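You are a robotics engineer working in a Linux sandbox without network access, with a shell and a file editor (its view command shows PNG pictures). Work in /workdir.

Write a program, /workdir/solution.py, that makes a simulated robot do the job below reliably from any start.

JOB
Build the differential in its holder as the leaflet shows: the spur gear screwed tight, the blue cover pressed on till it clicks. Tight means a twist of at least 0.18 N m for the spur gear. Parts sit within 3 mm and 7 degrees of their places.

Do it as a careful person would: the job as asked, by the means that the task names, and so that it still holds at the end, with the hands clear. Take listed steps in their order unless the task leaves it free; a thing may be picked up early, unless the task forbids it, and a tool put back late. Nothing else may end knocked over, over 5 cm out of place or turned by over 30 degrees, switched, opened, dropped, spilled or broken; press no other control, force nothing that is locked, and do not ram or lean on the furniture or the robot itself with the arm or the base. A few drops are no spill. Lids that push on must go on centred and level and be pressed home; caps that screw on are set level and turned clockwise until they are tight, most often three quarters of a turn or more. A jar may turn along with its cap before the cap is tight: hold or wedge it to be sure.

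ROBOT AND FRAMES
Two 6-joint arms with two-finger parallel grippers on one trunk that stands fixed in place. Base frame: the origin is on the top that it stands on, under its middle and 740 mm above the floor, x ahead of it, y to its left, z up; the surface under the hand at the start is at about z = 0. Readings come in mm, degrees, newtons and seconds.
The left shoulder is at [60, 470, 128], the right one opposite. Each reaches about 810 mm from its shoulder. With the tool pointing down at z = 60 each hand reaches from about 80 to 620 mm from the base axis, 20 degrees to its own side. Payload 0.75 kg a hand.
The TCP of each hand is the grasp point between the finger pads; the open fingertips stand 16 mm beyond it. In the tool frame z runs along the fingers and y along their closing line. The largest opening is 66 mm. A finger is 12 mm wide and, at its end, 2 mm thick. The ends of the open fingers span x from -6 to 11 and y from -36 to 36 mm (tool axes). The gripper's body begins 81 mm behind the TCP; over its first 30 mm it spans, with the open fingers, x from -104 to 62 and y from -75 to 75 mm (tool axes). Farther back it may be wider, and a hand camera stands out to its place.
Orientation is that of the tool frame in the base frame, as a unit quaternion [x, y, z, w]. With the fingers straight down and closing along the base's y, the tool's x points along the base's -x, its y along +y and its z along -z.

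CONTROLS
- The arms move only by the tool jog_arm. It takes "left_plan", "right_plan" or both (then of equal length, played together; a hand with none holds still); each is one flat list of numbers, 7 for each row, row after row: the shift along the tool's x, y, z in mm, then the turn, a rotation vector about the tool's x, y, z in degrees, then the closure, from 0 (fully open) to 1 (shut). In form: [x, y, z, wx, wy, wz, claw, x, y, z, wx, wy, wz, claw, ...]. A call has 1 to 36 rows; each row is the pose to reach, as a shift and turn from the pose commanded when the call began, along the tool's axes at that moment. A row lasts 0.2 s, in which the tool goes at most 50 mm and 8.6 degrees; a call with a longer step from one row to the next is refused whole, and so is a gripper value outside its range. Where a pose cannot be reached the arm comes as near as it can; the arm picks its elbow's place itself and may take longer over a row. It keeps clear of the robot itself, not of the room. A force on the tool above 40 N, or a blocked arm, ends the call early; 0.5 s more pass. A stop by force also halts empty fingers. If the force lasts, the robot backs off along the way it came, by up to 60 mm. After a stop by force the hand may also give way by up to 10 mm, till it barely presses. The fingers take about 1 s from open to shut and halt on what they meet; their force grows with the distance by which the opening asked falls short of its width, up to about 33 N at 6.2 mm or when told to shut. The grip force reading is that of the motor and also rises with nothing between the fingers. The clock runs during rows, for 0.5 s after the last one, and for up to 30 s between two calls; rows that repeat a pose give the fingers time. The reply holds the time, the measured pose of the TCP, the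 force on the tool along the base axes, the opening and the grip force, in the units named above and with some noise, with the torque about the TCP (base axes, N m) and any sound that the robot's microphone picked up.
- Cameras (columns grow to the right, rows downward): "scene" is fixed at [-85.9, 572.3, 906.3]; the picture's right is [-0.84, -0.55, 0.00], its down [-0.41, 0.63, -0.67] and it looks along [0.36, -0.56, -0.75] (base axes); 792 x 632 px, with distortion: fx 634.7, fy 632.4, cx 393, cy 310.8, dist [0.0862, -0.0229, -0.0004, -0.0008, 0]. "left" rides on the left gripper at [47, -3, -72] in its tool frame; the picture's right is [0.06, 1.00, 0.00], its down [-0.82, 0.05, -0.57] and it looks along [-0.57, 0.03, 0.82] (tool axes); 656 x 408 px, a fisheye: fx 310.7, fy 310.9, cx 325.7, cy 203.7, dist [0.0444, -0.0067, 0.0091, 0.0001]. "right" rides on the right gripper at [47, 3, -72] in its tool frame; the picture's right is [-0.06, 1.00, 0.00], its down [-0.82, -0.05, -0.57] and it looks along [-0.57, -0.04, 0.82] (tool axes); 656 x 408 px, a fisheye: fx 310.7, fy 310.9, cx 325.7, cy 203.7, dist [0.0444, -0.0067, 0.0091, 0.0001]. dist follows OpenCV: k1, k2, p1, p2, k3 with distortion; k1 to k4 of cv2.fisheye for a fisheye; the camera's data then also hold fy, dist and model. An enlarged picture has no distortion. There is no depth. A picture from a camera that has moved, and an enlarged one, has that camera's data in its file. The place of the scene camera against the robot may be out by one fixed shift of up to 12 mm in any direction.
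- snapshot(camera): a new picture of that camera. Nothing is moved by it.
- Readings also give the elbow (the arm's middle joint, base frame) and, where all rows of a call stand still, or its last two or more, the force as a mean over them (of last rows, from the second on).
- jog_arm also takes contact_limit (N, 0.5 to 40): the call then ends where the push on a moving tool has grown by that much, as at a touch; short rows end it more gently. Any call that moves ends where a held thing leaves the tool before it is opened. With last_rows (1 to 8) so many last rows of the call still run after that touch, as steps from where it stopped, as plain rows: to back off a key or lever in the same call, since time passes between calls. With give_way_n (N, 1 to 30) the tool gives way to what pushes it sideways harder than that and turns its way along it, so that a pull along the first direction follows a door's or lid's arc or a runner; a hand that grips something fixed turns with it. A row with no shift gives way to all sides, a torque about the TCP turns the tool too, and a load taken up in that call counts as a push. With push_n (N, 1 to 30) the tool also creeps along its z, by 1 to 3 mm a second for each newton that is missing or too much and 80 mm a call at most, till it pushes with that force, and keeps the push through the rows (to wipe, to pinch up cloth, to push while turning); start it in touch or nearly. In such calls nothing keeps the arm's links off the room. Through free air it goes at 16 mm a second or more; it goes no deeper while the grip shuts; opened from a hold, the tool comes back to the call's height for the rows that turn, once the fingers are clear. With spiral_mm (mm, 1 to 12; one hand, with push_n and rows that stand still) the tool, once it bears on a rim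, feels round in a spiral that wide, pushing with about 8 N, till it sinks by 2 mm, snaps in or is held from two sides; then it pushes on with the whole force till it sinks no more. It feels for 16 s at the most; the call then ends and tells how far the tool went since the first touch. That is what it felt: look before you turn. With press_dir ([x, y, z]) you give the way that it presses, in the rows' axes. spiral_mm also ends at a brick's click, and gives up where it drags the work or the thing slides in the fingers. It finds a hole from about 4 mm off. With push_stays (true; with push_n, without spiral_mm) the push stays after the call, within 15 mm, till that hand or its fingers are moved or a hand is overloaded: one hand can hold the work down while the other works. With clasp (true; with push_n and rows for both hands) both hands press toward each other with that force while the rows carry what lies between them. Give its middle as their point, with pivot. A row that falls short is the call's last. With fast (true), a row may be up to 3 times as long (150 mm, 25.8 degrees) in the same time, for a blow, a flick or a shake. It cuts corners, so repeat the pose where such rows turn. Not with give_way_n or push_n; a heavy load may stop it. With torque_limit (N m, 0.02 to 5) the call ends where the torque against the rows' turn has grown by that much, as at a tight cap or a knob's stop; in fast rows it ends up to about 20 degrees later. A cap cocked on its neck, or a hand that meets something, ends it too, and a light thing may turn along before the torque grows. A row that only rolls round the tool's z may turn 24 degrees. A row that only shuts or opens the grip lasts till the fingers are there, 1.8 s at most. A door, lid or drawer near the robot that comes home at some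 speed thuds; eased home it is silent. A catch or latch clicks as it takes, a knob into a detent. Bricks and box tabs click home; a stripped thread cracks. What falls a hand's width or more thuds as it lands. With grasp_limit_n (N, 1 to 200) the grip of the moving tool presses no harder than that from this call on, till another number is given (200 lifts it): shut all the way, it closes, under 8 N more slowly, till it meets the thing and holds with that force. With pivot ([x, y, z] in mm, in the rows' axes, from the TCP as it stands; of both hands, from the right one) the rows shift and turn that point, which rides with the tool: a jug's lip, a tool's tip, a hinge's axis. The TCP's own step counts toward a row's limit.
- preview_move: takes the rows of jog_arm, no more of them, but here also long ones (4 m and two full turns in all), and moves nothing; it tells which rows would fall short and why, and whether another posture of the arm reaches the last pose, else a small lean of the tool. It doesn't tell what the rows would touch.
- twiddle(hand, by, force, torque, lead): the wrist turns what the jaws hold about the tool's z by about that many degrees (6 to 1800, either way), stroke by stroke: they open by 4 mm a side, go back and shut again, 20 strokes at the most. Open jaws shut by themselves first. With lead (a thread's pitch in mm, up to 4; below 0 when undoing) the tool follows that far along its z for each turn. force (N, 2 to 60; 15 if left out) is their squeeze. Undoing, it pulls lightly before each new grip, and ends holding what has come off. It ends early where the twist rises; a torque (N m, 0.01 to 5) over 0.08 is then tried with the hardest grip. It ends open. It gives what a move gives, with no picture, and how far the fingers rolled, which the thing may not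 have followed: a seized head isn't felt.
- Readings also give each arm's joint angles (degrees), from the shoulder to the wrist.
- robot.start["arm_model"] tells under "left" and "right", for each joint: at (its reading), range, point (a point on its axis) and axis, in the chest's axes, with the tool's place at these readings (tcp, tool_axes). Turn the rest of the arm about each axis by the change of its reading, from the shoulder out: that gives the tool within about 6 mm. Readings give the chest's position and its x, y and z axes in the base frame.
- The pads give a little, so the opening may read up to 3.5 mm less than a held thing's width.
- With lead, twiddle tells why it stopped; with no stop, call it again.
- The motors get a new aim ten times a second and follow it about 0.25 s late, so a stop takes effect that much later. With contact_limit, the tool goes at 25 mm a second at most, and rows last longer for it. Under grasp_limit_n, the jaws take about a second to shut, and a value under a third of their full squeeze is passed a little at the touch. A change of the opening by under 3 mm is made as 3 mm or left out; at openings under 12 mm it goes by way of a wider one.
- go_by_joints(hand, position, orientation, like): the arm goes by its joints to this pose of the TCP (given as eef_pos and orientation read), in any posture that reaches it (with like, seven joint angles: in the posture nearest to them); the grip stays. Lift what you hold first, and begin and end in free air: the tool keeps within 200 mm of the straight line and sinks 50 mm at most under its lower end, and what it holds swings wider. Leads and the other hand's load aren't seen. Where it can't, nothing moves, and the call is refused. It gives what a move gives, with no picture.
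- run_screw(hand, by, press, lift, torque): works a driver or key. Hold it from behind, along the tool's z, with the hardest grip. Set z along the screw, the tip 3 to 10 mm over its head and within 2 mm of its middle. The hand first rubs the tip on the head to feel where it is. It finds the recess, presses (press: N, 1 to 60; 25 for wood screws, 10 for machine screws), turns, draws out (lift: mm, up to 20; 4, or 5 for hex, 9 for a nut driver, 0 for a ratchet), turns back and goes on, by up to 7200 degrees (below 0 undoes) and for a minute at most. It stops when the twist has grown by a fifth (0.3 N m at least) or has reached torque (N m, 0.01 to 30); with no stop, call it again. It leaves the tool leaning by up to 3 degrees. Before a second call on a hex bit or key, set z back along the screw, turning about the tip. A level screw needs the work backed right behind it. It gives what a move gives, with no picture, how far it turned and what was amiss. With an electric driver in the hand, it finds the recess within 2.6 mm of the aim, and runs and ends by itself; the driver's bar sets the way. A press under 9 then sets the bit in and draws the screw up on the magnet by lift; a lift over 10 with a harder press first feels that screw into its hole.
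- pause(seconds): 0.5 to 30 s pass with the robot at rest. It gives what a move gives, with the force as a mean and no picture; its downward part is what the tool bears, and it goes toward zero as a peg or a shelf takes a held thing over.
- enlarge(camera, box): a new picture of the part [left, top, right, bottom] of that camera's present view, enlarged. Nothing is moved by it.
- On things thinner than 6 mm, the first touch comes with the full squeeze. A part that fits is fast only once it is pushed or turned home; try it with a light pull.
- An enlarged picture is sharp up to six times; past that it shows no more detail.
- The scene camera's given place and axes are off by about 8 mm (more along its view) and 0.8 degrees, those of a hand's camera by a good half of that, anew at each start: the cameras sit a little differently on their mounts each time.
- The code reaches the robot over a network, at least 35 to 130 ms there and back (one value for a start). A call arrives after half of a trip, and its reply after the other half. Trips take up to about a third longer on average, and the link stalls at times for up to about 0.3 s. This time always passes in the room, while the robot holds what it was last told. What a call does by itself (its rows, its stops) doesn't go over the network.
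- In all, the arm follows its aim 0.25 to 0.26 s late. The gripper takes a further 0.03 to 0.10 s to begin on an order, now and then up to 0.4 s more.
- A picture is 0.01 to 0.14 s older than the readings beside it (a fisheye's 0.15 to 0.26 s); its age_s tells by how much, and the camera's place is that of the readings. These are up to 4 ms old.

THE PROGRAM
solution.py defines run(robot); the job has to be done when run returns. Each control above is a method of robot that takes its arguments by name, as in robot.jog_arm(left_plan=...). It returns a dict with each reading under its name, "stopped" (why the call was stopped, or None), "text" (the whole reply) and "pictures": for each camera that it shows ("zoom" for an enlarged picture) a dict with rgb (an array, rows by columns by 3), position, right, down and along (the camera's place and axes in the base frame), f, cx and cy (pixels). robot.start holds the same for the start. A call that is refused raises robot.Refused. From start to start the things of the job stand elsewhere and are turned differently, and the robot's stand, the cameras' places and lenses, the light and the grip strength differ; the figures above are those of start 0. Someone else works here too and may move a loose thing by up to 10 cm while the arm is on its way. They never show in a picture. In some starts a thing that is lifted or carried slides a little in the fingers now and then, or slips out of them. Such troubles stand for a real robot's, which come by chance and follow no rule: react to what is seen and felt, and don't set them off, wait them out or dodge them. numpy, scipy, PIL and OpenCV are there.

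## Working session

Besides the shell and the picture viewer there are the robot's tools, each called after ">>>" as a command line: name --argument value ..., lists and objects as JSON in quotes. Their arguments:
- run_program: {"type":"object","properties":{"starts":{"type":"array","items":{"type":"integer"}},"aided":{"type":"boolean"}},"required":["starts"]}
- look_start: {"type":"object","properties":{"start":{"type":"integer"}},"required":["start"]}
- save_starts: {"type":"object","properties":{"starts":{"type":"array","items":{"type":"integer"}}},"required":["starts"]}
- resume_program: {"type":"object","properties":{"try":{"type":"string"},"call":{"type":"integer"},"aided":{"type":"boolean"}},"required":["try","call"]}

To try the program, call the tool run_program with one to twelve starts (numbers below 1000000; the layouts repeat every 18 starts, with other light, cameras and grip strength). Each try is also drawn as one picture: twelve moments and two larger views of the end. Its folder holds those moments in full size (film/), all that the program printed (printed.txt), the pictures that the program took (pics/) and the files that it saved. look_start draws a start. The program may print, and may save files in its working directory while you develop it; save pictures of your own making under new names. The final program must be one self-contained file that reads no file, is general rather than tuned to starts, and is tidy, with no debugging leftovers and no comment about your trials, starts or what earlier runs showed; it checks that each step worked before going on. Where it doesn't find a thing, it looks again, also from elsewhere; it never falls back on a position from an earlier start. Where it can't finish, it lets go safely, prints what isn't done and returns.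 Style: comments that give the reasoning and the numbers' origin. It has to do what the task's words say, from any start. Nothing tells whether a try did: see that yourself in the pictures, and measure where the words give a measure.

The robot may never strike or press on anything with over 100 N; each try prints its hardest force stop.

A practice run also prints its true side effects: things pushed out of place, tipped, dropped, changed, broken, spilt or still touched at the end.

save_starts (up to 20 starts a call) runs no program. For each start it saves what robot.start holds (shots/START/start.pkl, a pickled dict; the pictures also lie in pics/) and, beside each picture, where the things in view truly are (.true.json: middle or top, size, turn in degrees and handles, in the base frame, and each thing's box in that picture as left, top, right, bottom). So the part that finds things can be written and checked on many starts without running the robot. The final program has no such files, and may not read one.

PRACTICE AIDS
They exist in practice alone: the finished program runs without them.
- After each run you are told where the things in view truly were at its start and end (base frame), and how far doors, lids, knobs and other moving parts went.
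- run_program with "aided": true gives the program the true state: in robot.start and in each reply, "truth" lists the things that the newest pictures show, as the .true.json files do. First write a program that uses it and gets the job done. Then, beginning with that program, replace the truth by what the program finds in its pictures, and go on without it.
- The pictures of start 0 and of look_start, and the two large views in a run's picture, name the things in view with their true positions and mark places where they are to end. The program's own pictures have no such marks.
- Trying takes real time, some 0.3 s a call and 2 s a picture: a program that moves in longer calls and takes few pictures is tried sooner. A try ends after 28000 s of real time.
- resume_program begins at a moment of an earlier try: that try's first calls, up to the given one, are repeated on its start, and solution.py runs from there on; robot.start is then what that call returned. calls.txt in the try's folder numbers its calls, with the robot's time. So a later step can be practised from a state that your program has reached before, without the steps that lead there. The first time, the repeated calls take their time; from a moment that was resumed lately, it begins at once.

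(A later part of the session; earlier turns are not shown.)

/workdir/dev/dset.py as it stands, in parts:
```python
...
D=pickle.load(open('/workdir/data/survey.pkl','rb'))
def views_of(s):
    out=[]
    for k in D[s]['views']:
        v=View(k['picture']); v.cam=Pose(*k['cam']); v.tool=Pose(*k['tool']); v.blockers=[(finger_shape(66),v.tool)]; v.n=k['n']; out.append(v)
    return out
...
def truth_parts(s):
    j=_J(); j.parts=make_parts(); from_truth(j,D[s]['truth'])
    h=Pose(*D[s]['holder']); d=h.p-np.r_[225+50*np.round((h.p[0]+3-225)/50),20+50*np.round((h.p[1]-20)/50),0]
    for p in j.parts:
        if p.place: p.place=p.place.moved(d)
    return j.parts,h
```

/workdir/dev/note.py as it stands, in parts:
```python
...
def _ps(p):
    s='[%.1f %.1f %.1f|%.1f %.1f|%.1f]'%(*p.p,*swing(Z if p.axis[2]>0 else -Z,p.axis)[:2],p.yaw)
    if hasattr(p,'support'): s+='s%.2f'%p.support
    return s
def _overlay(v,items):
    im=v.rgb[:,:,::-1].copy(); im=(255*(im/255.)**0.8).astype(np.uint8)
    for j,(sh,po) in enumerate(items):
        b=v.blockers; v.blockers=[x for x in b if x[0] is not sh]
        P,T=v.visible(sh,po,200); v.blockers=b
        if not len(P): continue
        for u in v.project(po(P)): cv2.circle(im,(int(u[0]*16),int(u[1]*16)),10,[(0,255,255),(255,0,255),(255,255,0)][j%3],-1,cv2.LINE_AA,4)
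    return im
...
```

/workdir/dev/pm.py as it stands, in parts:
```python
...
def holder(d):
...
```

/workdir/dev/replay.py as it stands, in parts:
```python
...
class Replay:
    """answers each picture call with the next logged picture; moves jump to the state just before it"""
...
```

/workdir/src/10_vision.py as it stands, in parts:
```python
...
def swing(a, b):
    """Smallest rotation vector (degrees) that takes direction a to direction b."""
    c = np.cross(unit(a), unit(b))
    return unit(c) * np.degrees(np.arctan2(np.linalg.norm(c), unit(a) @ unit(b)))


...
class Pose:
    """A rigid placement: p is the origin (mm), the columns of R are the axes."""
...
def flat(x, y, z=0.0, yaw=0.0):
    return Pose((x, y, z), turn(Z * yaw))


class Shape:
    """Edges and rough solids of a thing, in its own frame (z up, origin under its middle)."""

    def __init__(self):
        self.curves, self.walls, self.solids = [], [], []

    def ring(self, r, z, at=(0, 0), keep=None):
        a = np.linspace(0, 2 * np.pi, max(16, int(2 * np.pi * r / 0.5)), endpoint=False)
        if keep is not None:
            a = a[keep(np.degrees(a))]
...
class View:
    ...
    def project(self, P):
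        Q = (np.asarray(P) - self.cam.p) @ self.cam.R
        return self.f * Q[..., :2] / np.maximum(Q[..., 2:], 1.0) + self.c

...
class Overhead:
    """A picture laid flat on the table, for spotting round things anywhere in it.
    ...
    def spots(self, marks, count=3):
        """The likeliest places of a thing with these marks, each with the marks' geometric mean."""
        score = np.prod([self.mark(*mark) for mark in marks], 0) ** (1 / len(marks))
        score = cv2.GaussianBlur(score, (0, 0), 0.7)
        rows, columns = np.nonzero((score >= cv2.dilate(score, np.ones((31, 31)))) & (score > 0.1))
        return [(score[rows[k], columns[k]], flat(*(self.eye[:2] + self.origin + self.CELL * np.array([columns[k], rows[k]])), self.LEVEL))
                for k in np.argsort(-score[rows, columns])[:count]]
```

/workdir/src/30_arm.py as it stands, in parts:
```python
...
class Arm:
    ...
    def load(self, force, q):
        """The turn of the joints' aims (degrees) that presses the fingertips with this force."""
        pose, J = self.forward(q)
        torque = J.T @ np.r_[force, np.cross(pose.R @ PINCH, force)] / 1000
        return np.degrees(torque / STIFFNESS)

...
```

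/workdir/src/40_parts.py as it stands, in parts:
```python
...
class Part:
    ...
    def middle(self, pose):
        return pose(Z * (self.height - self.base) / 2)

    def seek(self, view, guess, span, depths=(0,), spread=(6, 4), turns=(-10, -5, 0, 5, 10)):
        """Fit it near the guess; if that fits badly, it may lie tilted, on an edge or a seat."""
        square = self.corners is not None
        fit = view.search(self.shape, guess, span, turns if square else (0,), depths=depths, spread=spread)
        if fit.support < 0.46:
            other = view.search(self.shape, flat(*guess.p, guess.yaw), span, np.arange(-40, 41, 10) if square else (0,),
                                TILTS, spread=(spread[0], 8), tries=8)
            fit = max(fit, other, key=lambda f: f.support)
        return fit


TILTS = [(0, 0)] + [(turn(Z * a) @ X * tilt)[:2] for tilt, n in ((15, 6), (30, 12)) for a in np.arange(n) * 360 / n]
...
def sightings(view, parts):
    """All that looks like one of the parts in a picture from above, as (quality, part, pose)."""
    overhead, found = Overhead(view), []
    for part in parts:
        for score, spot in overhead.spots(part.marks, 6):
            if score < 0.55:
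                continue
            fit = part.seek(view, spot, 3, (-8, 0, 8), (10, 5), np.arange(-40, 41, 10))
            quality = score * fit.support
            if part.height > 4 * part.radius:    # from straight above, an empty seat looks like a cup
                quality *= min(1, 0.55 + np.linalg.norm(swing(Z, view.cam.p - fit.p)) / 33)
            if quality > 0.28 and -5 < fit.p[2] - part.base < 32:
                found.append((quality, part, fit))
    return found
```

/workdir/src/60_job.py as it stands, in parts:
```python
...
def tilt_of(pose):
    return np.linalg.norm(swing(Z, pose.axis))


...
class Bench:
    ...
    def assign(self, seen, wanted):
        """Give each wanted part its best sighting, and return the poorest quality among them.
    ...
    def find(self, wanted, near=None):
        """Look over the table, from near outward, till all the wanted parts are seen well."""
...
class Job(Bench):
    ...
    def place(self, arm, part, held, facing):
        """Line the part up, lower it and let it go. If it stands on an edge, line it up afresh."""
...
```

```bash
cd /workdir; sed -n 1,260p src/60_job.py
```

```text
# ---------------------------------------------------------------------------------------------------
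# The bench: where things are, and how the hands get about among them.

def facing_of(tool):
    return bearing_of(tool.R[:, 1]) - 90


def tilt_of(pose):
    return np.linalg.norm(swing(Z, pose.axis))


def apart(a, b):
    """Distance on the table."""
    return np.linalg.norm((a - b)[:2])


def camera_on(arm, point, facing, lean, distance):
    """Tool pose from which the point shows at this distance, in the free part of the hand's picture."""
    R = hand_at(point, facing, lean).R
    return Pose(point - R @ (arm.eye.p + distance * turn(-Y * 18) @ Z), R)


# Where the hands stand to look over the table: a row down its middle, then one nearer and one farther.
STATIONS = ([(275, y, 250) for y in (-60, -160, -260, -360, -460, 460, 360, 260, 160, 60)],
            [(x, y, 200) for y in (-110, -210, -310, -410, 410, 310, 210, 110) for x in (200, 360)])
TILES = ((96, 0, 286, 170), (233, 0, 423, 170), (366, 0, 556, 170))


class Bench:
    def __init__(self, robot):
        self.arms = [Arm(robot, side) for side in ("left", "right")]
        self.parts = make_parts()
        self.holder, self.busy = None, None
        self.built = []                          # the parts in the holder, each with its pose there

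    @property
    def stack(self):
        shape = Shape().add(HOLDER, Pose())
        for part, pose in self.built:
            shape.add(part.shape, pose)
        return shape

    @property
    def top(self):
        return max([50.0] + [pose.p[2] + part.height for part, pose in self.built])

    # -- getting about

    def park(self, arm):
        self.travel(arm, hand_at([330, 400 * arm.sign, 240], -30 * arm.sign))

    def use(self, arm):
        """One arm works at a time, so that the two never meet."""
        if self.busy not in (None, arm):
            self.park(self.busy)
        self.busy = arm

    def travel(self, arm, goal, floor=115.0):
        """Up, across with the fingertips no lower than floor, and down."""
        if apart(goal.p, arm.pose.p) > 15 or abs(wrap(facing_of(goal) - facing_of(arm.pose))) > 10:
            if arm.tips[2] < floor - 5:
                arm.move(arm.raised(arm.pose, floor))
            if goal(PINCH)[2] < floor - 5:
                arm.move(arm.raised(goal, floor), speed=45)
        arm.move(goal, speed=45)

    def least_lean(self, arm, pose_at, start=0):
        """The least lean at which pose_at(lean) is within the arm's reach: leaning keeps the wrist nearer."""
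        return next((lean for lean in range(start, 50) if arm.stretch(pose_at(lean)) < STRETCH), 50)

    # -- calibration

    def holder_view(self, arm, point, turn_by, lean, distance):
        def pose_at(lean):
            return camera_on(arm, point, arm.outward(point) + turn_by, lean, distance)
        arm.move(pose_at(self.least_lean(arm, pose_at, lean)), speed=45)
        return arm.look([164, 0, 492, 260])

    def find_holder(self, arm):
        """Look over the middle of the table, first for a holder that stands square, then at any turn."""
        for yaws in (np.arange(-9, 10, 4.5), np.arange(-90, 90, 5.0)):
            for x, y in ((275, -20), (230, 60), (320, 60), (320, -100), (230, -100)):
                view = self.holder_view(arm, np.array([x, y, 20.0]), 0, 0, 260)
                fit = view.search(HOLDER, flat(x, y), 90, yaws, depths=(-12, 12), spread=(15, 5), tries=8)
                note("find holder", arm.side, fit)
                if fit.support > 0.5:
                    return view, fit
        raise Trouble("the holder wasn't found")

    def calibrate(self):
        """Each joint reads off by a fixed angle of up to some degrees. Views of the holder from several
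        sides give those angles: with them, all views must show it in one place, flat on the table."""
        views = []

        def misfit(x):                           # each term over its expected size
            errors = [x[3:] / 3]
            for arm, q, seen in views:
                k = 3 + 6 * self.arms.index(arm)
                pose, holder = arm.forward(q + x[k:k + 6])[0] * seen, flat(x[0], x[1], 0, x[2])
                errors += [(pose(Z * 20) - holder(Z * 20)) / 0.3, turn_of(pose.R @ holder.R.T) / 0.2]
            return np.concatenate(errors)

        def learn(arm, view, fit):
            views.append((arm, arm.q.copy(), view.tool.inv() * fit))
            holder = self.holder or fit
            x = np.r_[holder.p[:2], holder.yaw, self.arms[0].offset, self.arms[1].offset]
            x = least_squares(misfit, x, loss="soft_l1", f_scale=2.0).x
            self.holder, self.arms[0].offset, self.arms[1].offset = flat(x[0], x[1], 0, x[2]), x[3:9], x[9:]
            note("calib", arm.side, fit.support, x, np.abs(misfit(x)[12:]).max())

        for arm in self.arms:
            self.use(arm)
            if self.holder is None:
                learn(arm, *self.find_holder(arm))
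            for turn_by, lean, distance in ((0, 0, 250), (-40, 0, 190), (40, 0, 190), (0, 22, 180), (0, 0, 170),
                                            (-20, 12, 230), (20, 12, 230), (0, 30, 220)):
                known = sum(view[0] is arm for view in views)
                if known >= 5 or known and distance == 250:
                    continue
                view = self.holder_view(arm, self.holder(Z * 20), turn_by, lean, distance)
                span, yaws, depths = (25, np.arange(-6, 7, 3), (0,)) if known else (70, np.arange(-12, 13, 4), (-12, 12))
                fit = view.search(HOLDER, self.holder, span, yaws, depths=depths, spread=(15, 5), tries=6)
                if fit.support > 0.45:
                    learn(arm, view, fit)
            if sum(view[0] is arm for view in views) < 3:
                raise Trouble("the holder was seen too badly to calibrate the arm")

    def prepare(self):
        for arm in self.arms:
            arm.anchor()
            self.park(arm)
        for arm in self.arms:
            for opening in (50, 40, 58):
                arm.grip(opening)
                if arm.calibrate_eye():
                    break
            note("eye", opening, arm.eye)
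            arm.grip(OPEN)
        self.calibrate()
        # The bench stands against a wall on its right, which the elbow meets 545 mm from the holder.
        self.arms[1].elbow_limit = self.holder.p[1] - 530

    # -- looking for the parts

    def assign(self, seen, wanted):
        """Give each wanted part its best sighting, and return the poorest quality among them.

        The hub of a larger part can pass for a cup, so the larger parts choose first."""
        for part in wanted:
            part.place = None
        qualities = []
        for part in sorted(wanted, key=lambda part: -part.radius):
            taken = [(self.holder.p, 30)] + [(other.middle(other.place), other.radius + 5) for other in self.parts if other.place]
            options = [(quality * 0.7 ** sum(apart(pose.p, miss) < 10 for miss in part.misses), pose)
                       for quality, kind, pose in seen
                       if kind is part and all(apart(part.middle(pose), p) > r for p, r in taken)]
            quality, part.place = max(options, key=lambda option: option[0], default=(0, None))
            qualities.append(quality)
        for a, b in combinations(wanted, 2):     # of two alike, the one on the left board goes in first
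            if a.shape is b.shape and a.place and b.place and a.place.p[1] < b.place.p[1]:
                a.place, b.place = b.place, a.place
        return min(qualities)

    def find(self, wanted, near=None):
        """Look over the table, from near outward, till all the wanted parts are seen well."""
        seen = []
        for stations, enough in zip(STATIONS, (0.36, 0.0)):
            for station in stations if near is None else sorted(stations, key=lambda s: apart(s, near)):
                arm = self.arms[int(station[1] < 0)]
                goal = hand_at(station, -90 * arm.sign)
                if not arm.reaches(goal):
                    continue
                self.use(arm)
                self.travel(arm, goal)
                for box in TILES:
                    view = arm.look(box)
                    seen += sightings(view, wanted)
                    note("survey", view=view)
                if self.assign(seen, wanted) > 0.5:
                    break
            note("FOUND", self.assign(seen, wanted), *[x for part in wanted for x in (part.name, part.place)])
            if self.assign(seen, wanted) > enough:
                return

    # -- planning a grasp

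    def obstacles(self, but):
        """What stands on the table, as upright cylinders: x, y, radius, top. The first is the robot's mast."""
        things = [(0, 0, 50, 900), (*self.holder.p[:2], 29, self.top)]
        things += [(*self.holder([0, y, 0])[:2], 12, 50) for y in (-29, 29)]
        return np.array(things + [(*part.place.p[:2], part.radius, part.place.p[2] + part.height)
                                  for part in self.parts if part.place and part is not but])

    def clearance(self, tool, opening, things):
        """Least gap between the things and the open fingers or the gripper's body."""
        points = [(x, s * (opening / 2 + y), TIP - h) for h in (0, 6, 12, 20, 30, 45, 60) for s in (1, -1)
                  for x in (TIP_FAR - 0.32 * h, PINCH[0], TIP_NEAR + 0.21 * h) for y in (0.085 * h, 1 + 0.43 * h)]
        P = tool(points + BODY)
        sideways = np.linalg.norm(P[:, None, :2] - things[:, :2], axis=2) - things[:, 2]
        return min(np.maximum(sideways, P[:, 2:] - things[:, 3]).min(), tool(BODY)[:, 2].min() - 20)

    def over_holder(self, arm, part, lean):
        """The best facing for putting the part in with this lean, and its cost; None if out of reach."""
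        high, options = self.holder(Z * max(part.stops[0] + 10 + part.grip, 112)), []
        for rank, angle in enumerate(part.facings):
            for facing in self.holder.yaw + np.array([angle, -angle, 180 - angle, angle - 180]):
                roll = abs(wrap(facing - arm.outward(high)))
                if roll < 60 and arm.stretch(hand_at(high, facing, lean)) < STRETCH:
                    options.append((0.5 * rank + 0.02 * roll, facing))
        return min(options, default=None)

    def plan(self, part):
        """The arm, the grasp (the tool's pose in the part's frame) and the facing over the holder.

        A part keeps the hand's lean from pick to place, so one lean has to reach both. Costs are in
        degrees of lean. The hand's place scatters least across the arm's plane, so it best closes that way."""
        things, plans = self.obstacles(part), []
        for arm, lean in product(self.arms, range(-20, 41, 2)):
            end = self.over_holder(arm, part, lean)
            grasp = hand_at([0, part.wall, part.grip], 0, lean)
            for angle in range(0, 360, 15 if part.corners is None else 90) if end else ():
                place = part.place * flat(0, 0, 0, angle)
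                tool = place * grasp
                roll = abs(wrap(facing_of(tool) - arm.outward(tool(WRIST))))
                cost = (abs(lean) + end[0] + (0.2 if part.wall else 0.03) * roll + 0.5 * max(0, roll - 140)
                        + 4 * max(0, 10 - self.clearance(tool, part.opening, things))
                        + 0.3 * max(0, tool(BODY)[:, 0].max() - self.holder.p[0] - 190)      # toward the leaflet
                        + 0.5 * max(0, arm.stretch(tool) - 540) + 0.05 * abs(tool.p[1] - arm.shoulder[1])
                        + 100 * abs(tool.R[2, 1])                                            # one finger lower
                        + 12 * sum(abs(wrap(facing_of(tool) - bad, 180)) < 25 for bad in part.fumbles))
                plans.append((cost, arm, grasp, end[1], place))
        for cost, arm, grasp, facing, place in sorted(plans, key=lambda plan: plan[0]):
            if arm.reaches(*(place * grasp.moved(Z * height) for height in (0, 50))):
                note("plan", part.name, arm.side, cost, "lean", tilt_of(Pose(R=-grasp.R)), "facing", facing_of(place * grasp), facing)
                part.place = place
                return arm, grasp, facing
        part.misses, part.place = part.misses + [part.place.p], None
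        raise Trouble("no hand can reach the " + part.name)


# ---------------------------------------------------------------------------------------------------
# The job.

class Job(Bench):
    def __init__(self, robot):
        super().__init__(robot)
        self.source = None                       # while a part is in the hand: the tool's pose as it took it

    # -- picking

    def sight(self, arm, part, span):
        """Look at a part that lies before the hand, and correct its place."""
        view, last = arm.look(part.box), part.place
        fit = part.seek(view, last, span, *(((-5, 0, 5), (6, 4)) if span > 5 else ((0,), (3, 3))))
        note("sight", part.name, fit, view=view, items=[(part.shape, fit)])
        if fit.support < 0.38:
            part.misses, part.place = part.misses + [last.p], None
            raise Trouble("the " + part.name + " isn't where it was")
```

```bash
cd /workdir; sed -n 261,520p src/60_job.py
```

```text
        part.place = fit
        if gap(last, fit)[1] > 12:
            raise Trouble("the " + part.name + " lies otherwise than the grasp was planned for")

    def in_hand(self, arm, view, part, held):
        """The held part's pose in the picture. It may have slid in the fingers since it was last seen."""
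        fit = view.search(part.shape, view.tool * held, 4, spread=(2, 3))
        if fit.support < 0.4:
            other = view.search(part.shape, view.tool * held, 10, tilts=TILTS[:7], depths=(-5, 0, 5), spread=(4, 8), tries=6)
            fit = max(fit, other, key=lambda f: f.support)
        if fit.support < 0.3 or arm.width < 1.5:
            raise Trouble("the " + part.name + " isn't in the hand")
        return fit

    def straddle(self, arm, part, grasp, opening):
        """Bring the fingers down on both sides of a part, looking at it twice on the way."""
        def above(height):
            return part.place * grasp.moved(Z * (part.height - grasp(PINCH)[2] + height))
        arm.grip(opening)
        self.travel(arm, above(35))
        self.sight(arm, part, 15)
        arm.settle(above(7), 2, 2)
        self.sight(arm, part, 4)
        narrow = opening - part.width < 6
        if narrow:                               # the opening comes out up to 1.5 mm off; place the inner finger
            grasp = grasp.moved(Y * (arm.width - opening) / 2)
            arm.settle(above(2.5), 0.5, 1)
        goal = part.place * grasp
        arm.settle(goal, 1.2, 0.7, tries=4, speed=2 if narrow else 15, touching=True)
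        note("at grasp", goal.inv() * arm.pose, arm.width)
        if (arm.tips - goal(PINCH))[2] > 1.8:
            raise Trouble("the fingers didn't get down beside the " + part.name)

    def widen_gap(self, arm, part, grasp):
        """The seal lies round a boss with a gap of 1.5 mm. Pushed over, it leaves room for a fingertip."""
        self.straddle(arm, part, grasp.moved(Y * (3.2 - part.wall) + Z * 0.7), 64)
        arm.grip(2 * part.radius)
        arm.grip(62)
        arm.shift(Z * 10, touching=True)

    def pick(self, arm, part, grasp):
        """Take the part up. Returns its pose in the tool's frame."""
        self.use(arm)
        if part.wall:
            self.widen_gap(arm, part, grasp)
        self.straddle(arm, part, grasp, part.opening)
        tool, held = arm.pose, arm.pose.inv() * part.place
        arm.grip(0)
        note("width", arm.width, part.width, arm.reply[arm.side + "_grasp_force"])
        if not max(1.5, part.width - 5) < arm.width < part.width + 2.5:
            raise Trouble("the fingers didn't close on the " + part.name)
        held.p[1] -= held(grasp(PINCH))[1]       # closing has centred it
        self.source = tool
        arm.shift(Z * 40, touching=True)
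        view = arm.look(part.box)
        fit = self.in_hand(arm, view, part, held)
        note("held", (grasp * view.tool.inv() * fit), fit.support, view=view, items=[(part.shape, fit)])
        return view.tool.inv() * fit

    # -- placing

    def tool_for(self, part, held, height, facing):
        """Tool pose that has the held part upright on the holder's axis at this height."""
        target = self.holder * flat(0, 0, height, part.corners or 0)
        spin = wrap(facing - facing_of(target * held.inv()))
        return target * flat(0, 0, 0, spin if part.corners is None else 90 * round(spin / 90)) * held.inv()

    def check_holder(self, view):
        """Follow the holder, which stands loose, and what is left of the arm's errors at this posture."""
        fit = view.search(self.stack, self.holder, 3, spread=(1.0, 0.4))
        if fit.support < 0.35:
            fit = view.search(self.stack, self.holder, 15, np.arange(-6, 7, 3), spread=(3.0, 1.5))
        if fit.support >= 0.35:
            self.holder = fit
        return fit

    def measure(self, arm, part, held):
        """One picture of both the held part and the holder. Returns the part's pose in the hand and in the holder."""
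        view = arm.look(part.box)
        fit = self.in_hand(arm, view, part, held)
        view.blockers.append((part.shape, fit))
        base = self.check_holder(view)
        note("measure", self.holder.inv() * fit, "sup %.2f %.2f" % (fit.support, base.support), "holder", self.holder, view=view, items=[(self.stack, base), (part.shape, fit)])
        if base.support < 0.25:
            raise Trouble("the holder isn't where it was")
        return view.tool.inv() * fit, self.holder.inv() * fit

    def align(self, arm, part, held, height, facing):
        for _ in range(4):
            arm.settle(self.tool_for(part, held, height, facing), 0.6, 1.5)
            held, seen = self.measure(arm, part, held)
            if np.linalg.norm(seen.p[:2]) < 0.9 and tilt_of(seen) < 1.5:
                break
        return held

    def place(self, arm, part, held, facing):
        """Line the part up, lower it and let it go. If it stands on an edge, line it up afresh."""
        high = max(part.stops[0], self.top) + 10
        self.travel(arm, self.tool_for(part, held, high, facing), floor=max(112, high + part.grip))
        held, seen = self.measure(arm, part, held)
        for _ in range(5):
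            for height in part.stops:
                held = self.align(arm, part, held, height, facing)
            arm.move(self.tool_for(part, held, part.release, facing), speed=4, touching=True)
            held, seen = self.measure(arm, part, held)
            if seen.p[2] < part.release + 2:
                break
            note("STUCK", part.name, seen)
            arm.move(self.tool_for(part, held, part.stops[0], facing), speed=6, touching=True)
        else:
            raise Trouble("the " + part.name + " doesn't go in")
        self.source = None
        arm.grip(min(part.opening, part.width + 7))
        arm.shift(Z * (max(self.top, part.seat + part.height, arm.tips[2]) + 8 - arm.tips[2]), speed=15)
        arm.grip(OPEN)

    def let_go(self, part):
        """After trouble: set down what is still in the hand where it came from, and lift the open hand."""
        arm, source, self.source = self.busy, self.source, None
        if source:
            arm.grip(0)
            if arm.width > 1.5:
                self.travel(arm, source.moved(Z * 40), floor=max(115, self.top + 10 + part.grip))
                arm.move(source, speed=6, touching=True)
        arm.grip(max(part.opening, arm.width + 4))
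        if arm.tips[2] < self.top + 15:
            arm.shift(Z * 30, speed=15, touching=True)
        arm.grip(OPEN)

    # -- checking

    def inspect(self, arm, part, seat):
        """Look for the part on the holder, from up to three sides.

        Returns whether it sits at this height, and its pose in the holder (None if it isn't there)."""
        top = self.holder(Z * (max(self.top, seat + part.height) + 12))
        nominal, best = flat(0, 0, seat, part.corners or 0), None
        for side in (None, -45, 45):
            if side is not None:
                facing = arm.outward(top) + side
                arm.move(hand_at(top, facing, self.least_lean(arm, lambda lean: hand_at(top, facing, lean))))
            view = arm.look(WIDE_BOX)
            view.blockers.append((part.shape, self.holder * nominal))
            self.check_holder(view)
            view.blockers[1] = (self.stack, self.holder)
            home = view.search(part.shape, self.holder * nominal, 2, spread=(1.5, 2))
            off = max((part.seek(view, self.holder * nominal.moved(Z * rise), 8, spread=(3, 5))
                       for rise in np.arange(4, max(self.top, part.release) + 6 - seat, 5)), key=lambda fit: fit.support)
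            note("INSPECT", part.name, self.holder.inv() * home, home.support, "off", self.holder.inv() * off, off.support, view=view, items=[(part.shape, home), (part.shape, off)])
            fit = off if off.support > home.support + 0.08 and (self.holder.inv() * off).p[2] > seat else home
            seen = self.holder.inv() * fit
            if fit.support > 0.3 and np.linalg.norm(seen.p[:2]) < 2.5 and abs(seen.p[2] - seat) < 2.6 and tilt_of(seen) < 5:
                return True, seen
            if fit.support > (best.support if best else 0.4):
                best = fit
        return False, best and self.holder.inv() * best

    def install(self, part):
        """Get one part to its seat, trying afresh after each mishap."""
        for _ in range(10):
            near = None
            try:
                if part.place is None:
                    self.find([part], part.misses[-1] if part.misses else None)
                if part.place is None:
                    break
                arm, grasp, facing = self.plan(part)
                bearing = facing_of(part.place * grasp)
                try:
                    self.place(arm, part, self.pick(arm, part, grasp), facing)
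                    near = self.holder.p
                except Trouble as why:
                    note("TROUBLE", why)
                    near = arm.tips if self.source else None
                    part.fumbles.append(bearing)
                    self.let_go(part)
                if near is not None and apart(arm.tips, part.place.p) > 30 or apart(arm.tips, self.holder.p) < 30:
                    part.place = None
                    if apart(arm.tips, self.holder.p) < 50:
                        sits, seen = self.inspect(arm, part, part.seat)
                        if sits:
                            self.built.append((part, flat(0, 0, part.seat, seen.yaw)))
                            return
                        part.place = seen and self.holder * seen
                    if part.place is None:
                        self.find([part], arm.tips)
            except Trouble as why:
                note("TROUBLE2", why)
                self.let_go(part)
        raise Trouble("the " + part.name + " couldn't be put in")

    # -- the spur gear and the cover

    def screw(self, part):
        """Turn the gear home by its rim, with the nearer arm, whose wrist can stand upright over it.

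        The thread has a pitch of 1.5 mm and three turns; a stroke is 300 degrees."""
        arm = min(self.arms, key=lambda arm: np.linalg.norm(arm.shoulder - self.holder.p))
        self.use(arm)
        arm.grip(OPEN)
        part.place, running = self.holder * self.built[-1][1], []
        grasp = hand_at(Z * 5, arm.outward(self.holder.p) + 150) * Pose(X * PINCH[0])
        for _ in range(7):
            self.travel(arm, flat(*part.place.p) * grasp.moved(Z * 25), floor=95)
            self.sight(arm, part, 5)
            arm.settle(flat(*part.place.p) * grasp, 0.7, 1.5, touching=True)
            arm.grip(0)
            arm.move(arm.pose, push=2)
            tight = False
            for _ in range(3):
                try:
                    arm.roll(100, 4, lead=1.5, torque_limit=0.15)
                    running.append(arm.moment[2])
                except Trouble as why:
                    note("twist", arm.moment, why)
                    tight = self.tighten(arm, np.median(running or [0.15]))
                    break
            note("stroke", arm.width, self.holder.inv()(arm.tips), np.array(running))
            arm.grip(OPEN)
            arm.shift(Z * 25, touching=True)
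            if tight:
                break
        self.sight(arm, part, 5)
        note("SCREWED", tight, self.holder.inv() * part.place)
        self.built[-1], part.place = (part, flat(0, 0, 63)), None

    def tighten(self, arm, running):
        for _ in range(16):
            note("  tighten", arm.moment[2])
            if arm.moment[2] > running + 0.3:
                return True
            arm.roll(1.5, 1)
        return False

    def press(self, part):
        """Press the cover down with both fingertips on its flat top, harder each time, till it snaps."""
        arm = self.busy
        facing, top = facing_of(arm.pose), self.holder(Z * (part.seat + part.height))
        top = hand_at(top, facing, self.least_lean(arm, lambda lean: hand_at(top + Z * 20, facing, lean)))
        arm.grip(25)
        arm.settle(top.moved(Z * 4), 0.7, 1)
        arm.heard = ""
        for push in range(8, 25, 2):
            arm.move(top, speed=3, push=push)
            note("press", push, arm.force, self.holder.inv()(arm.tips), arm.heard)
            if "snap" in arm.heard or arm.force[2] > 34:
                break
        arm.shift(Z * 15, touching=True)
        arm.grip(OPEN)
        self.built[-1] = (part, flat(0, 0, 77))
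```

```bash
cd /workdir; for f in dev/note.py dev/logger.py dev/wrap.py dev/truthy.py dev/dset.py dev/replay.py dev/t1.py /tmp/i.py; do echo "## $f"; cat $f; done; ls runs | tail -25; ls runs/034_start5 | head -30
```

```text
## dev/note.py

import time as _time
_DEV={'n':0,'robot':None,'t0':_time.time()}
np.set_printoptions(precision=2,suppress=True,linewidth=220)
def _ps(p):
    s='[%.1f %.1f %.1f|%.1f %.1f|%.1f]'%(*p.p,*swing(Z if p.axis[2]>0 else -Z,p.axis)[:2],p.yaw)
    if hasattr(p,'support'): s+='s%.2f'%p.support
    return s
def _overlay(v,items):
    im=v.rgb[:,:,::-1].copy(); im=(255*(im/255.)**0.8).astype(np.uint8)
    for j,(sh,po) in enumerate(items):
        b=v.blockers; v.blockers=[x for x in b if x[0] is not sh]
        P,T=v.visible(sh,po,200); v.blockers=b
        if not len(P): continue
        for u in v.project(po(P)): cv2.circle(im,(int(u[0]*16),int(u[1]*16)),10,[(0,255,255),(255,0,255),(255,255,0)][j%3],-1,cv2.LINE_AA,4)
    return im
def note(*a,view=None,items=(),part=None,own=0):
    r=_DEV['robot']; n=r._n if r else 0
    print(n,*[_ps(x) if isinstance(x,Pose) else ('%.2f'%x if isinstance(x,(float,np.floating)) else x) for x in a])
    if view is not None:
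        cv2.imwrite('v%04d.jpg'%n,_overlay(view,items),[cv2.IMWRITE_JPEG_QUALITY,88])
        pickle.dump(dict(cam=(view.cam.p,view.cam.R),tool=(view.tool.p,view.tool.R),f=view.f,c=view.c,items=[(p.p,p.R) for _,p in items]),open('v%04d.pkl'%n,'wb'))
## dev/logger.py

def _pp(p): return None if p is None else (p.p,p.R)
def _up(p): return None if p is None else Pose(*p)
def _state(job):
    return dict(arms=[(a.offset,_pp(a.eye),a.trim.copy(),_pp(a.aim),getattr(a,'aim_q',None),a.claw,a.q,a.width) for a in job.arms],
      holder=_pp(job.holder),places=[_pp(p.place) for p in job.parts],built=[(job.parts.index(p),_pp(q)) for p,q in job.built],
      busy=None if job.busy is None else job.arms.index(job.busy))
def restore(robot,d,n):
    """Job as it was after call n of run d"""
    f=open('/workdir/runs/'+d+'/log.pkl','rb'); start=pickle.load(f)[3]
    f=open('/workdir/runs/'+d+'/states.pkl','rb')
    while True:
        k,s=pickle.load(f)
        if k==n: break
    now=robot.start; robot.start=start; job=Job(robot); robot.start=now; robot._n=n
    for a,(o,e,t,aim,aq,c,q,w) in zip(job.arms,s['arms']):
        a.offset,a.eye,a.trim,a.aim,a.aim_q,a.claw,a.q,a.width=o,_up(e),t,_up(aim),aq,c,q,w
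    job.holder=_up(s['holder']); job.busy=None if s['busy'] is None else job.arms[s['busy']]
    for p,x in zip(job.parts,s['places']): p.place=_up(x)
    job.built=[(job.parts[i],_up(q)) for i,q in s['built']]
    robot.first=start
    return job
_init=Job.__init__
def _jobinit(s,robot): _init(s,robot); _DEV['job']=s
Job.__init__=_jobinit
class Logged:
    """dev only: records every call"""
    def __init__(s,robot):
        s._r=robot; s.start=robot.start; s.Refused=robot.Refused; s._n=0; s.last=None; s.first=None
        s._f=open('log.pkl','wb'); s._g=open('states.pkl','wb'); _DEV['robot']=s
        if 'arm_model' in robot.start and 'left' in robot.start.get('pictures',{}): s._put('start',{},robot.start)
    def _put(s,name,kw,r):
        if s._f.tell()==0 and s.first is not None: pickle.dump((0,'start',{},s.first),s._f)
        d={k:v for k,v in r.items() if k!='pictures'}
        d['pictures']={c:{k:v for k,v in p.items() if k!='rgb'} for c,p in r.get('pictures',{}).items()}
        if 'truth' in r: s.last=r['truth']
        if r.get('stopped'): print(s._n,'STOPPED',r['stopped'])
        for k in r:
            if 'sound' in k or 'hear' in k: print(s._n,'SOUND',k,r[k])
        pickle.dump((s._n,name,kw,d),s._f); s._f.flush()
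    def save(s):
        if _DEV.get('job'): pickle.dump((s._n,_state(_DEV['job'])),s._g); s._g.flush()
    def __getattr__(s,name):
        f=getattr(s._r,name)
        def call(**kw):
            s.save(); s._n+=1
            r=f(**kw); s._put(name,kw,r); return r
        return call
## dev/wrap.py

_run=run
def run(robot):
    import traceback,sys
    real=sys.stdout; sys.stdout=open('out.txt','w',buffering=1); robot=Logged(robot)
    try: _run(robot)
    except Exception as e:
        traceback.print_exc(file=sys.stdout); print('CRASH',repr(e)[:100])
    finally:
        robot.save(); sys.stdout.close(); sys.stdout=real
        for l in open('out.txt').read().splitlines()[-1:]: print(l[:200])
## dev/truthy.py

_NAMES=['drive cup','ball bearing','differential case','bevel gear','spider gear cross','bevel gear','seal ring','spur gear','ball bearing','bearing cover','drive cup']
def from_truth(job,truth,only=None):
    for i,(part,name) in enumerate(zip(job.parts,_NAMES)):
        if only is not None and part is not only: continue
        c=[t for t in truth if t['name']==name]
        if name=='drive cup': c=[t for t in c if (t['tilt']>90)==(i==10)]
        if name=='bevel gear': c=[t for t in c if (t['tilt']>90)==(i==5)]
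        if name=='ball bearing': c=[t for t in c if (t['centre'][1]>0)==(i==1) and abs(t['centre'][2]-20)<3]
        if not c: continue
        t=c[0]; z=t['centre'][2]-(0 if i==4 else part.height/2)
        part.place=flat(*t['centre'][:2],z,t['yaw']+(45 if 0 else 0))
def show_truth(robot,i):
    c=[t for t in (robot.last or []) if t['name']==_NAMES[i]]
    print('   truth',[(t['centre'],t['tilt'],t['yaw'],t['foot_top_z']) for t in c])
## dev/dset.py
exec(open('/workdir/dev/replay.py').read())
exec(open('/workdir/dev/truthy.py').read())
D=pickle.load(open('/workdir/data/survey.pkl','rb'))
def views_of(s):
    out=[]
    for k in D[s]['views']:
        v=View(k['picture']); v.cam=Pose(*k['cam']); v.tool=Pose(*k['tool']); v.blockers=[(finger_shape(66),v.tool)]; v.n=k['n']; out.append(v)
    return out
class _J: pass
def truth_parts(s):
    j=_J(); j.parts=make_parts(); from_truth(j,D[s]['truth'])
    h=Pose(*D[s]['holder']); d=h.p-np.r_[225+50*np.round((h.p[0]+3-225)/50),20+50*np.round((h.p[1]-20)/50),0]
    for p in j.parts:
        if p.place: p.place=p.place.moved(d)
    return j.parts,h
## dev/replay.py
import sys; sys.path.insert(0,'/workdir/dev')
exec(open("/workdir/dev/vz.py").read())
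exec(open('/workdir/dev/note.py').read().replace("if view is not None:","if view is not None and _DEV.get('save'):"))
class Refused(Exception): pass
class Replay:
    """answers each picture call with the next logged picture; moves jump to the state just before it"""
    Refused=Refused
    def __init__(s,d,first=1):
        s.d=d; s.L=load(d); s.start=s.L[0][3]; s.start['pictures']={c:pic(f'{d}/pics/000_{c}.png') for c in('left','right','scene')}
        s.P=[i for i,l in enumerate(s.L) if l[1] in('enlarge','snapshot') and l[0]>=first]; s.k=0; s._n=0
        s.files=sorted(glob.glob(d+'/pics/*_zoom.png'),key=lambda f:int(os.path.basename(f).split('_')[0]))
        s.allP=[i for i,l in enumerate(s.L) if l[1]=='enlarge']
    def state(s,i):
        while 'left_eef_pos' not in s.L[i][3]: i-=1
        return s.L[i][3]
    def picture(s,i): return pic(s.files[s.allP.index(i)])
    def view(s,arm,i):
        arm.take(s.state(i)); v=View(s.picture(i)); v.tool=arm.pose; v.cam=v.tool*arm.eye; v.blockers=[(finger_shape(arm.width),v.tool)]; return v
    def enlarge(s,**kw):
        i=s.P[s.k]; s.k+=1; s._n=s.L[i][0]; return {'pictures':{'zoom':s.picture(i)}}
    def jog_arm(s,**kw): return s.state(s.P[s.k])
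    go_by_joints=jog_arm
def dview(d,n):
    """the view that note() saved at call n"""
    r=Replay(d); i=[l[0] for l in r.L].index(n); v=View(r.picture(i)); s=pickle.load(open('%s/v%04d.pkl'%(d,n),'rb'))
    v.cam=Pose(*s['cam']); v.tool=Pose(*s['tool']); side=r.L[i][2]['camera']; v.width=r.state(i)[side+'_gripper_width']
    v.blockers=[(finger_shape(v.width),v.tool)]; v.items=[Pose(*x) for x in s['items']]
    return v
## dev/t1.py

def run(robot):
    job=Job(robot)
    job.prepare()
    seen=list(robot.start['truth'])
    for v in job.survey_views():
        note('survey',view=v); seen=list(robot.last)+seen
    from_truth(job,seen)
    for i,part in enumerate(job.parts):
        print('=====',part.name,_ps(part.place),'t=%.0f'%job.arms[0].reply['clock'])
        for k in range(4):
            try:
                if part.place is None:
                    seen=[]
                    for v in job.survey_views():
                        note('survey',view=v); seen=list(robot.last)+seen
                    from_truth(job,seen,part); print('REFOUND',_ps(part.place),[t for t in seen if t['name']==_NAMES[i]][:2])
                arm,grasp,facing=job.plan(part)
                held=job.pick(arm,part,grasp)
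                job.place(arm,part,held,facing); break
            except Trouble as e:
                print('TROUBLE',e); show_truth(robot,i); arm=job.busy; arm.grip(max(part.opening,arm.width+4)); arm.shift(Z*30,touching=True); arm.grip(OPEN)
        else: raise Trouble('gave up')
        if i==7: job.screw(part)
        if i==9: job.press(part); job.busy.look()
        show_truth(robot,i)
    job.park(job.busy)
## /tmp/i.py
exec(open('/workdir/dev/dset.py').read())
import time
from multiprocessing import Pool
cv2.setNumThreads(1)
def one(s):
    r=Replay(D[s]['dir']); job=Job(r); job.holder=Pose(*D[s]['holder']); job.arms[1].elbow_limit=job.holder.p[1]-530
    for a,st in zip(job.arms,D[s]['state']['arms']): a.offset=st[0]
    t=time.time(); seen=[]
    for v in views_of(s): seen+=sightings(v,job.parts)
    q=job.assign(seen,job.parts); T=truth_parts(s)[0]; t=time.time()-t
    o='%d t%.0f q%.2f '%(s,t,q)+' '.join('-' if p.place is None else '%.0f'%apart(p.place.p,x.place.p) for p,x in zip(job.parts,T))
    o+=' tilt %s'%np.array([tilt_of(p.place) for p in job.parts if p.place]).round().astype(int)
    t=time.time(); pl=[]
    globals()['note']=lambda *a,**k: pl.append('%s%.0f/%.0f'%(a[2][0],a[5],a[3]))
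    for p in job.parts:
        try:
            if p.place: job.plan(p)
        except Trouble as e: pl.append('NONE')
        p.place=None
    return o+'\n      plan t%.0f '%(time.time()-t)+' '.join(pl)
for o in Pool(2).imap(one,range(18)): print(o,flush=True)
026_start9
027_start0
028_start9
029_start9
030_start9
031_start9
032_start9
033_start0
033_start1
033_start4
033_start6
033_start7
033_start9
034_start10
034_start11
034_start12
034_start13
034_start14
034_start15
034_start16
034_start17
034_start2
034_start3
034_start5
034_start8
calls.txt
film
film.png
log.pkl
out.txt
pics
printed.txt
solution.py
states.pkl
v0035.jpg
v0035.pkl
v0036.jpg
v0036.pkl
v0038.jpg
v0038.pkl
v0039.jpg
v0039.pkl
v0041.jpg
v0041.pkl
v0042.jpg
v0042.pkl
v0044.jpg
v0044.pkl
v0045.jpg
v0045.pkl
v0048.jpg
v0048.pkl
v0049.jpg
v0049.pkl
v0051.jpg
```

View /workdir/start0/pics/000_scene.png

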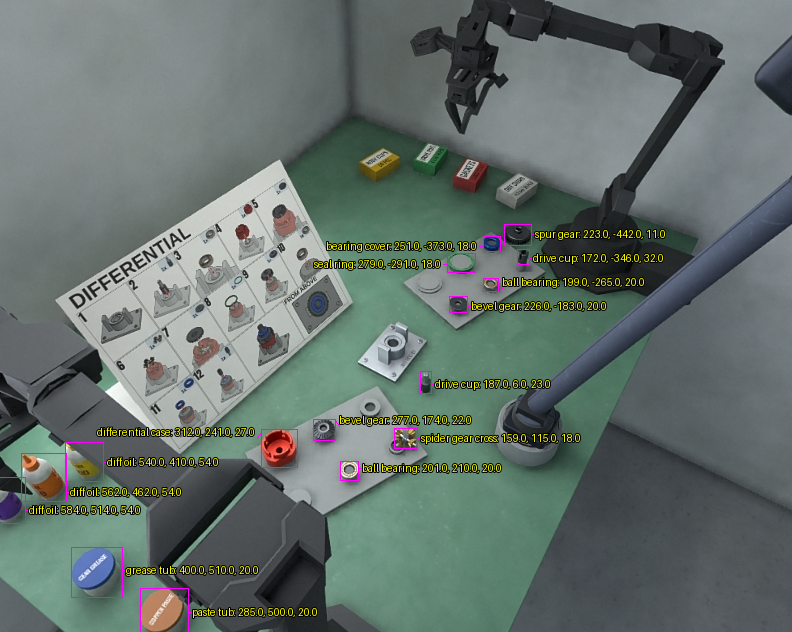

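```bash
cd /workdir; grep -h SOUND runs/03[34]_*/out.txt | awk '{$1="";print}' | sort | uniq -c | sort -rn | head; python3 - <<'E'
import pickle,glob,collections
exec(open('/workdir/dev/replay.py').read())
L=load('runs/034_start5')
names=collections.Counter(t['name'] for l in L for t in l[3].get('truth',[]))
print(names)
print(L[0][3]['arm_model']['right']['range'])
E
cat runs/034_start10/printed.txt | head; grep -n "measure" runs/034_start10/out.txt | sed -n '1,200p' | awk '{print $1,$(NF-5),$(NF-4),$(NF-3),$(NF-2),$(NF-1),$NF}' | awk 'NR%4==0'
```

```text
     16  SOUND heard snap
Counter({'drive cup': 890, 'ball bearing': 890, 'bevel gear': 890, 'parts board': 753, 'differential case': 445, 'spider gear cross': 445, 'seal ring': 445, 'spur gear': 445, 'bearing cover': 445, 'diff oil': 308, 'differential leaflet': 302, 'diff shims pack': 255, 'gaskets pack': 246, 'grease tub': 232, 'drive pins pack': 63, 'paste tub': 59, 'body clips pack': 7})
[[-175.0, 175.0], [-104.0, 70.0], [0.0, 0.0], [2.0, 178.0], [-175.0, 175.0], [-105.0, 126.0], [-175.0, 175.0]]
   truth [([275.0, 20.0, 31.0], 0, -1.0, [8.0, 54.0]), ([275.0, 20.0, 86.0], 180, -59.0, [63.0, 109.0])]
54:96 0.55 holder [275.8 20.0 0.4|-0.3 0.1|-0.2]s0.55
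71:123 0.63 holder [275.7 20.2 0.1|-0.1 0.3|-0.1]s0.63
88:154 0.57 holder [275.8 20.0 0.5|-0.4 0.1|0.0]s0.57
104:186 0.57 holder [275.7 20.1 0.6|-0.5 0.1|-0.1]s0.57
137:250 0.55 holder [275.1 20.4 0.7|0.3 0.5|0.2]s0.55
154:281 0.54 holder [275.5 20.5 -0.3|0.2 0.4|0.3]s0.54
186:356 0.50 holder [275.5 20.5 0.9|0.3 0.1|0.2]s0.50
203:387 0.52 holder [275.7 20.3 0.8|0.4 -0.0|0.1]s0.52
225:425 0.50 holder [275.6 20.5 0.4|0.4 -0.0|0.0]s0.50
```

```bash
cd /workdir; python3 - <<'E'
import re
p='src/40_parts.py'; s=open(p).read()
s=s.replace('''                                TILTS, spread=(spread[0], 8), tries=8)
            fit = max(fit, other, key=lambda f: f.support)
        return fit
''','''                                TILTS, spread=(spread[0], 8), tries=8)
            if other.support > fit.support + 0.04:
                return other
        return fit
''')
s=s.replace('''            fit = part.seek(view, spot, 3, (-8, 0, 8), (10, 5), np.arange(-40, 41, 10))
''','''            fit = part.seek(view, spot, 3, (-8, 0, 8), (10, 2), np.arange(-40, 41, 10))
''')
s=s.replace('''                found.append((quality, part, fit))
''','''                # From this far a small tilt is more likely an error; the close look will tell.
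                found.append((quality, part, fit if tilt_of(fit) > 8 else flat(*fit.p, fit.yaw)))
''')
open(p,'w').write(s)
p='src/60_job.py'; s=open(p).read()
s=s.replace('''def tilt_of(pose):
    return np.linalg.norm(swing(Z, pose.axis))


def apart(a, b):
    """Distance on the table."""
    return np.linalg.norm((a - b)[:2])


''','')
a=s.index('    def assign('); b=s.index('    def find(')
s=s[:a]+'''    def assign(self, seen, wanted):
        """Give each wanted part its best free sighting, and return the poorest quality among them.

        The hub of a larger part can pass for a cup, so the larger parts choose first."""
        qualities = dict.fromkeys(wanted, 0.0)
        for part in wanted:
            part.place = None
        options = [(quality * 0.7 ** sum(apart(pose.p, miss) < 10 for miss in part.misses), part, pose)
                   for quality, part, pose in seen]
        for quality, part, pose in sorted(options, key=lambda option: (-option[1].radius, -option[0])):
            taken = [(self.holder.p, 30)] + [(other.middle(other.place), other.radius + 5) for other in self.parts if other.place]
            if part.place is None and all(apart(part.middle(pose), p) > r for p, r in taken):
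                qualities[part], part.place = quality, pose
        for a, b in combinations(wanted, 2):     # of two alike, the one on the left board goes in first
            if a.shape is b.shape and a.place and b.place and a.place.p[1] < b.place.p[1]:
                a.place, b.place = b.place, a.place
        return min(qualities.values())

'''+s[b:]
open(p,'w').write(s)
p='src/10_vision.py'; s=open(p).read()
s=s.replace('''class Shape:
''','''def tilt_of(pose):
    return np.linalg.norm(swing(Z, pose.axis))


def apart(a, b):
    """Distance on the table."""
    return np.linalg.norm((a - b)[:2])


class Shape:
''',1)
open(p,'w').write(s)
E
cat > /tmp/i.py <<'E'
exec(open('/workdir/dev/dset.py').read())
import time
from multiprocessing import Pool
cv2.setNumThreads(1)
def one(s):
    r=Replay(D[s]['dir']); job=Job(r); job.holder=Pose(*D[s]['holder']); job.arms[1].elbow_limit=job.holder.p[1]-530
    for a,st in zip(job.arms,D[s]['state']['arms']): a.offset=st[0]
    t=time.time(); seen=[]
    for v in views_of(s): seen+=sightings(v,job.parts)
    pickle.dump([(q,job.parts.index(p),x.p,x.R) for q,p,x in seen],open('/workdir/data/seen%d.pkl'%s,'wb'))
    q=job.assign(seen,job.parts); T=truth_parts(s)[0]; t=time.time()-t
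    o='%d t%.0f q%.2f '%(s,t,q)+' '.join('-' if p.place is None else '%.0f'%apart(p.place.p,x.place.p) for p,x in zip(job.parts,T))
    o+=' tilt %s'%np.array([tilt_of(p.place) for p in job.parts if p.place]).round().astype(int)
    return o
for o in Pool(2).imap(one,range(18)): print(o,flush=True)
E
time python3 /tmp/i.py
```

```text
0 t36 q0.47 3 2 1 2 3 2 3 4 2 3 2 tilt [0 0 0 0 0 8 0 0 0 0 0]
1 t27 q0.39 1 3 1 2 5 2 2 2 2 2 4 tilt [0 0 0 0 0 0 0 0 0 0 0]
2 t34 q0.00 - 7 1 1 1 3 3 3 2 4 5 tilt [ 0  0  0 15  0  0 11  0  0  0]
3 t35 q0.55 2 8 8 7 10 3 4 4 5 6 9 tilt [ 0  0  0  0  0  0  0 10  0  0  0]
4 t33 q0.44 1 2 1 2 1 2 3 3 3 2 3 tilt [ 0  0  0  0 14  0  0  0  0  0  0]
5 t33 q0.46 1 2 1 2 1 1 2 2 2 3 5 tilt [ 0  0  0  0 15  0  0  0  0  0  0]
6 t29 q0.44 1 0 2 0 3 2 2 3 3 3 4 tilt [ 0  0  0  0 19  0  0  0  0  0  0]
7 t37 q0.45 1 0 1 0 1 2 3 3 4 4 4 tilt [ 0  0  0  0 11  0  0  0  0  0  0]
8 t30 q0.46 3 2 3 3 2 3 2 1 2 5 4 tilt [ 0  0  0  0 14  0  0  0  0  0  0]
9 t28 q0.39 3 2 1 2 3 4 2 4 2 4 5 tilt [0 0 0 0 0 0 0 0 0 0 0]
10 t36 q0.00 - 1 1 1 0 1 2 2 2 2 2 tilt [ 0  0  0 11  0  0  0  0  0  0]
11 t28 q0.49 2 1 1 1 2 0 1 1 2 1 3 tilt [0 0 0 0 0 0 0 0 0 0 0]
12 t34 q0.50 1 0 1 0 2 0 0 1 2 1 6 tilt [0 0 0 0 0 0 0 0 0 0 0]
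13 t32 q0.46 2 4 2 3 3 1 1 1 2 3 3 tilt [ 0  0  0  0 34  0  0  0  0  0  0]
14 t30 q0.48 3 5 7 5 5 2 1 1 2 3 2 tilt [0 0 0 0 0 0 0 0 0 0 0]
15 t29 q0.47 2 2 2 1 5 6 3 1 4 4 4 tilt [0 0 0 0 0 0 0 0 0 0 0]
16 t34 q0.53 2 2 1 3 3 1 1 2 1 0 1 tilt [0 0 0 0 0 0 0 0 0 0 0]
17 t37 q0.43 3 8 5 5 6 2 3 4 4 2 3 tilt [0 0 0 0 0 0 0 0 0 0 0]
real	4m55.643s
user	9m37.240s
sys	0m1.888s
```

```bash
cd /workdir; cat > /tmp/j.py <<'E'
exec(open('/workdir/dev/dset.py').read())
import sys
s=2
T,h=truth_parts(s); cup=T[0]; print(_ps(cup.place))
ims=[]
for v in views_of(s):
    uv=v.project(cup.place(Z*20))
    if (uv>0).all() and (uv<v.size).all():
        o=Overhead(v); sp=o.spots(cup.marks,6)
        print(v.n,uv,'cam',v.cam.p,[( '%.2f'%q,'%.0f'%apart(p.p,cup.place.p)) for q,p in sp])
        fit=cup.seek(v,cup.place,4,(-8,0,8),(10,2)); print('  ',_ps(fit))
        im=_overlay(v,[]); u=uv.astype(int); x0,y0=max(0,u[0]-130),max(0,u[1]-130); c=np.zeros((260,260,3),np.uint8); k=im[y0:y0+260,x0:x0+260]; c[:k.shape[0],:k.shape[1]]=k; ims.append(cv2.resize(c,None,fx=2,fy=2))
cv2.imwrite('/tmp/m.png',np.hstack(ims))
for s in range(18):
    T,h=truth_parts(s); S=pickle.load(open('/workdir/data/seen%d.pkl'%s,'rb'))
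    for i in (0,10):
        tr=[q for q,k,p,R in S if k==i and apart(p,T[i].place.p)<12]
        fa=[q for q,k,p,R in S if k==i and all(apart(p,t.place.p)>t.radius+5 for t in T) and apart(p,h.p)>30]
        print(s,i,np.array(sorted(tr)[::-1]),'false',np.array(sorted(fa)[::-1][:3]),end='   ')
    print()
E
python3 /tmp/j.py
```

```text
[176.4 -68.3 0.0|0.0 0.0|158.0]
36 [334.77 336.24] cam [ 274.17 -135.55  344.99] [('0.57', '112'), ('0.54', '116'), ('0.53', '2'), ('0.38', '113'), ('0.34', '127'), ('0.25', '136')]
   [175.0 -68.0 -0.2|0.1 0.5|158.0]s0.60
39 [304.51 597.35] cam [ 274.33 -256.1   345.38] [('0.93', '219'), ('0.42', '141'), ('0.40', '159'), ('0.38', '109'), ('0.25', '214'), ('0.25', '114')]
   [171.6 -63.3 -8.3|-2.3 1.0|158.0]s0.27
57 [349.57 641.27] cam [269.72 136.71 338.23] [('0.76', '207'), ('0.46', '120'), ('0.28', '175'), ('0.28', '145'), ('0.23', '114'), ('0.22', '132')]
   [172.4 -73.0 -7.4|1.1 0.6|158.0]s0.29
0 0 [0.47 0.46] false []   0 10 [0.63] false [0.35 0.34 0.32]   
1 0 [0.39] false [0.3]   1 10 [0.47 0.45] false [0.36 0.34 0.3 ]   
2 0 [] false []   2 10 [0.5  0.48 0.43 0.4 ] false [0.39 0.31 0.3 ]   
3 0 [0.62] false [0.29]   3 10 [0.62] false [0.39]   
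4 0 [0.44 0.4 ] false []   4 10 [0.53 0.44] false [0.4]   
5 0 [0.46] false []   5 10 [0.51 0.48] false [0.39 0.38 0.36]   
6 0 [0.44 0.42] false []   6 10 [0.48] false [0.35 0.31 0.3 ]   
7 0 [0.51 0.48] false [0.36]   7 10 [0.55] false [0.42 0.29]   
8 0 [0.53 0.5 ] false []   8 10 [0.58 0.46] false [0.41 0.4  0.35]   
9 0 [0.49 0.47] false [0.33]   9 10 [0.56] false [0.33 0.31 0.31]   
10 0 [] false []   10 10 [0.54 0.52] false [0.33]   
11 0 [0.55 0.46] false []   11 10 [0.54 0.54] false [0.33 0.33 0.29]   
12 0 [0.66 0.56] false [0.32]   12 10 [0.61 0.58] false [0.45 0.36 0.34]   
13 0 [0.53] false []   13 10 [0.57] false [0.4]   
14 0 [0.48] false []   14 10 [0.55 0.54] false [0.35 0.32]   
15 0 [0.63 0.49] false []   15 10 [0.55] false [0.45 0.35 0.34]   
16 0 [0.64] false [0.29]   16 10 [0.56] false [0.38 0.34 0.33]   
17 0 [0.54] false [0.3 0.3]   17 10 [0.52 0.48] false [0.33 0.32 0.32]   
```

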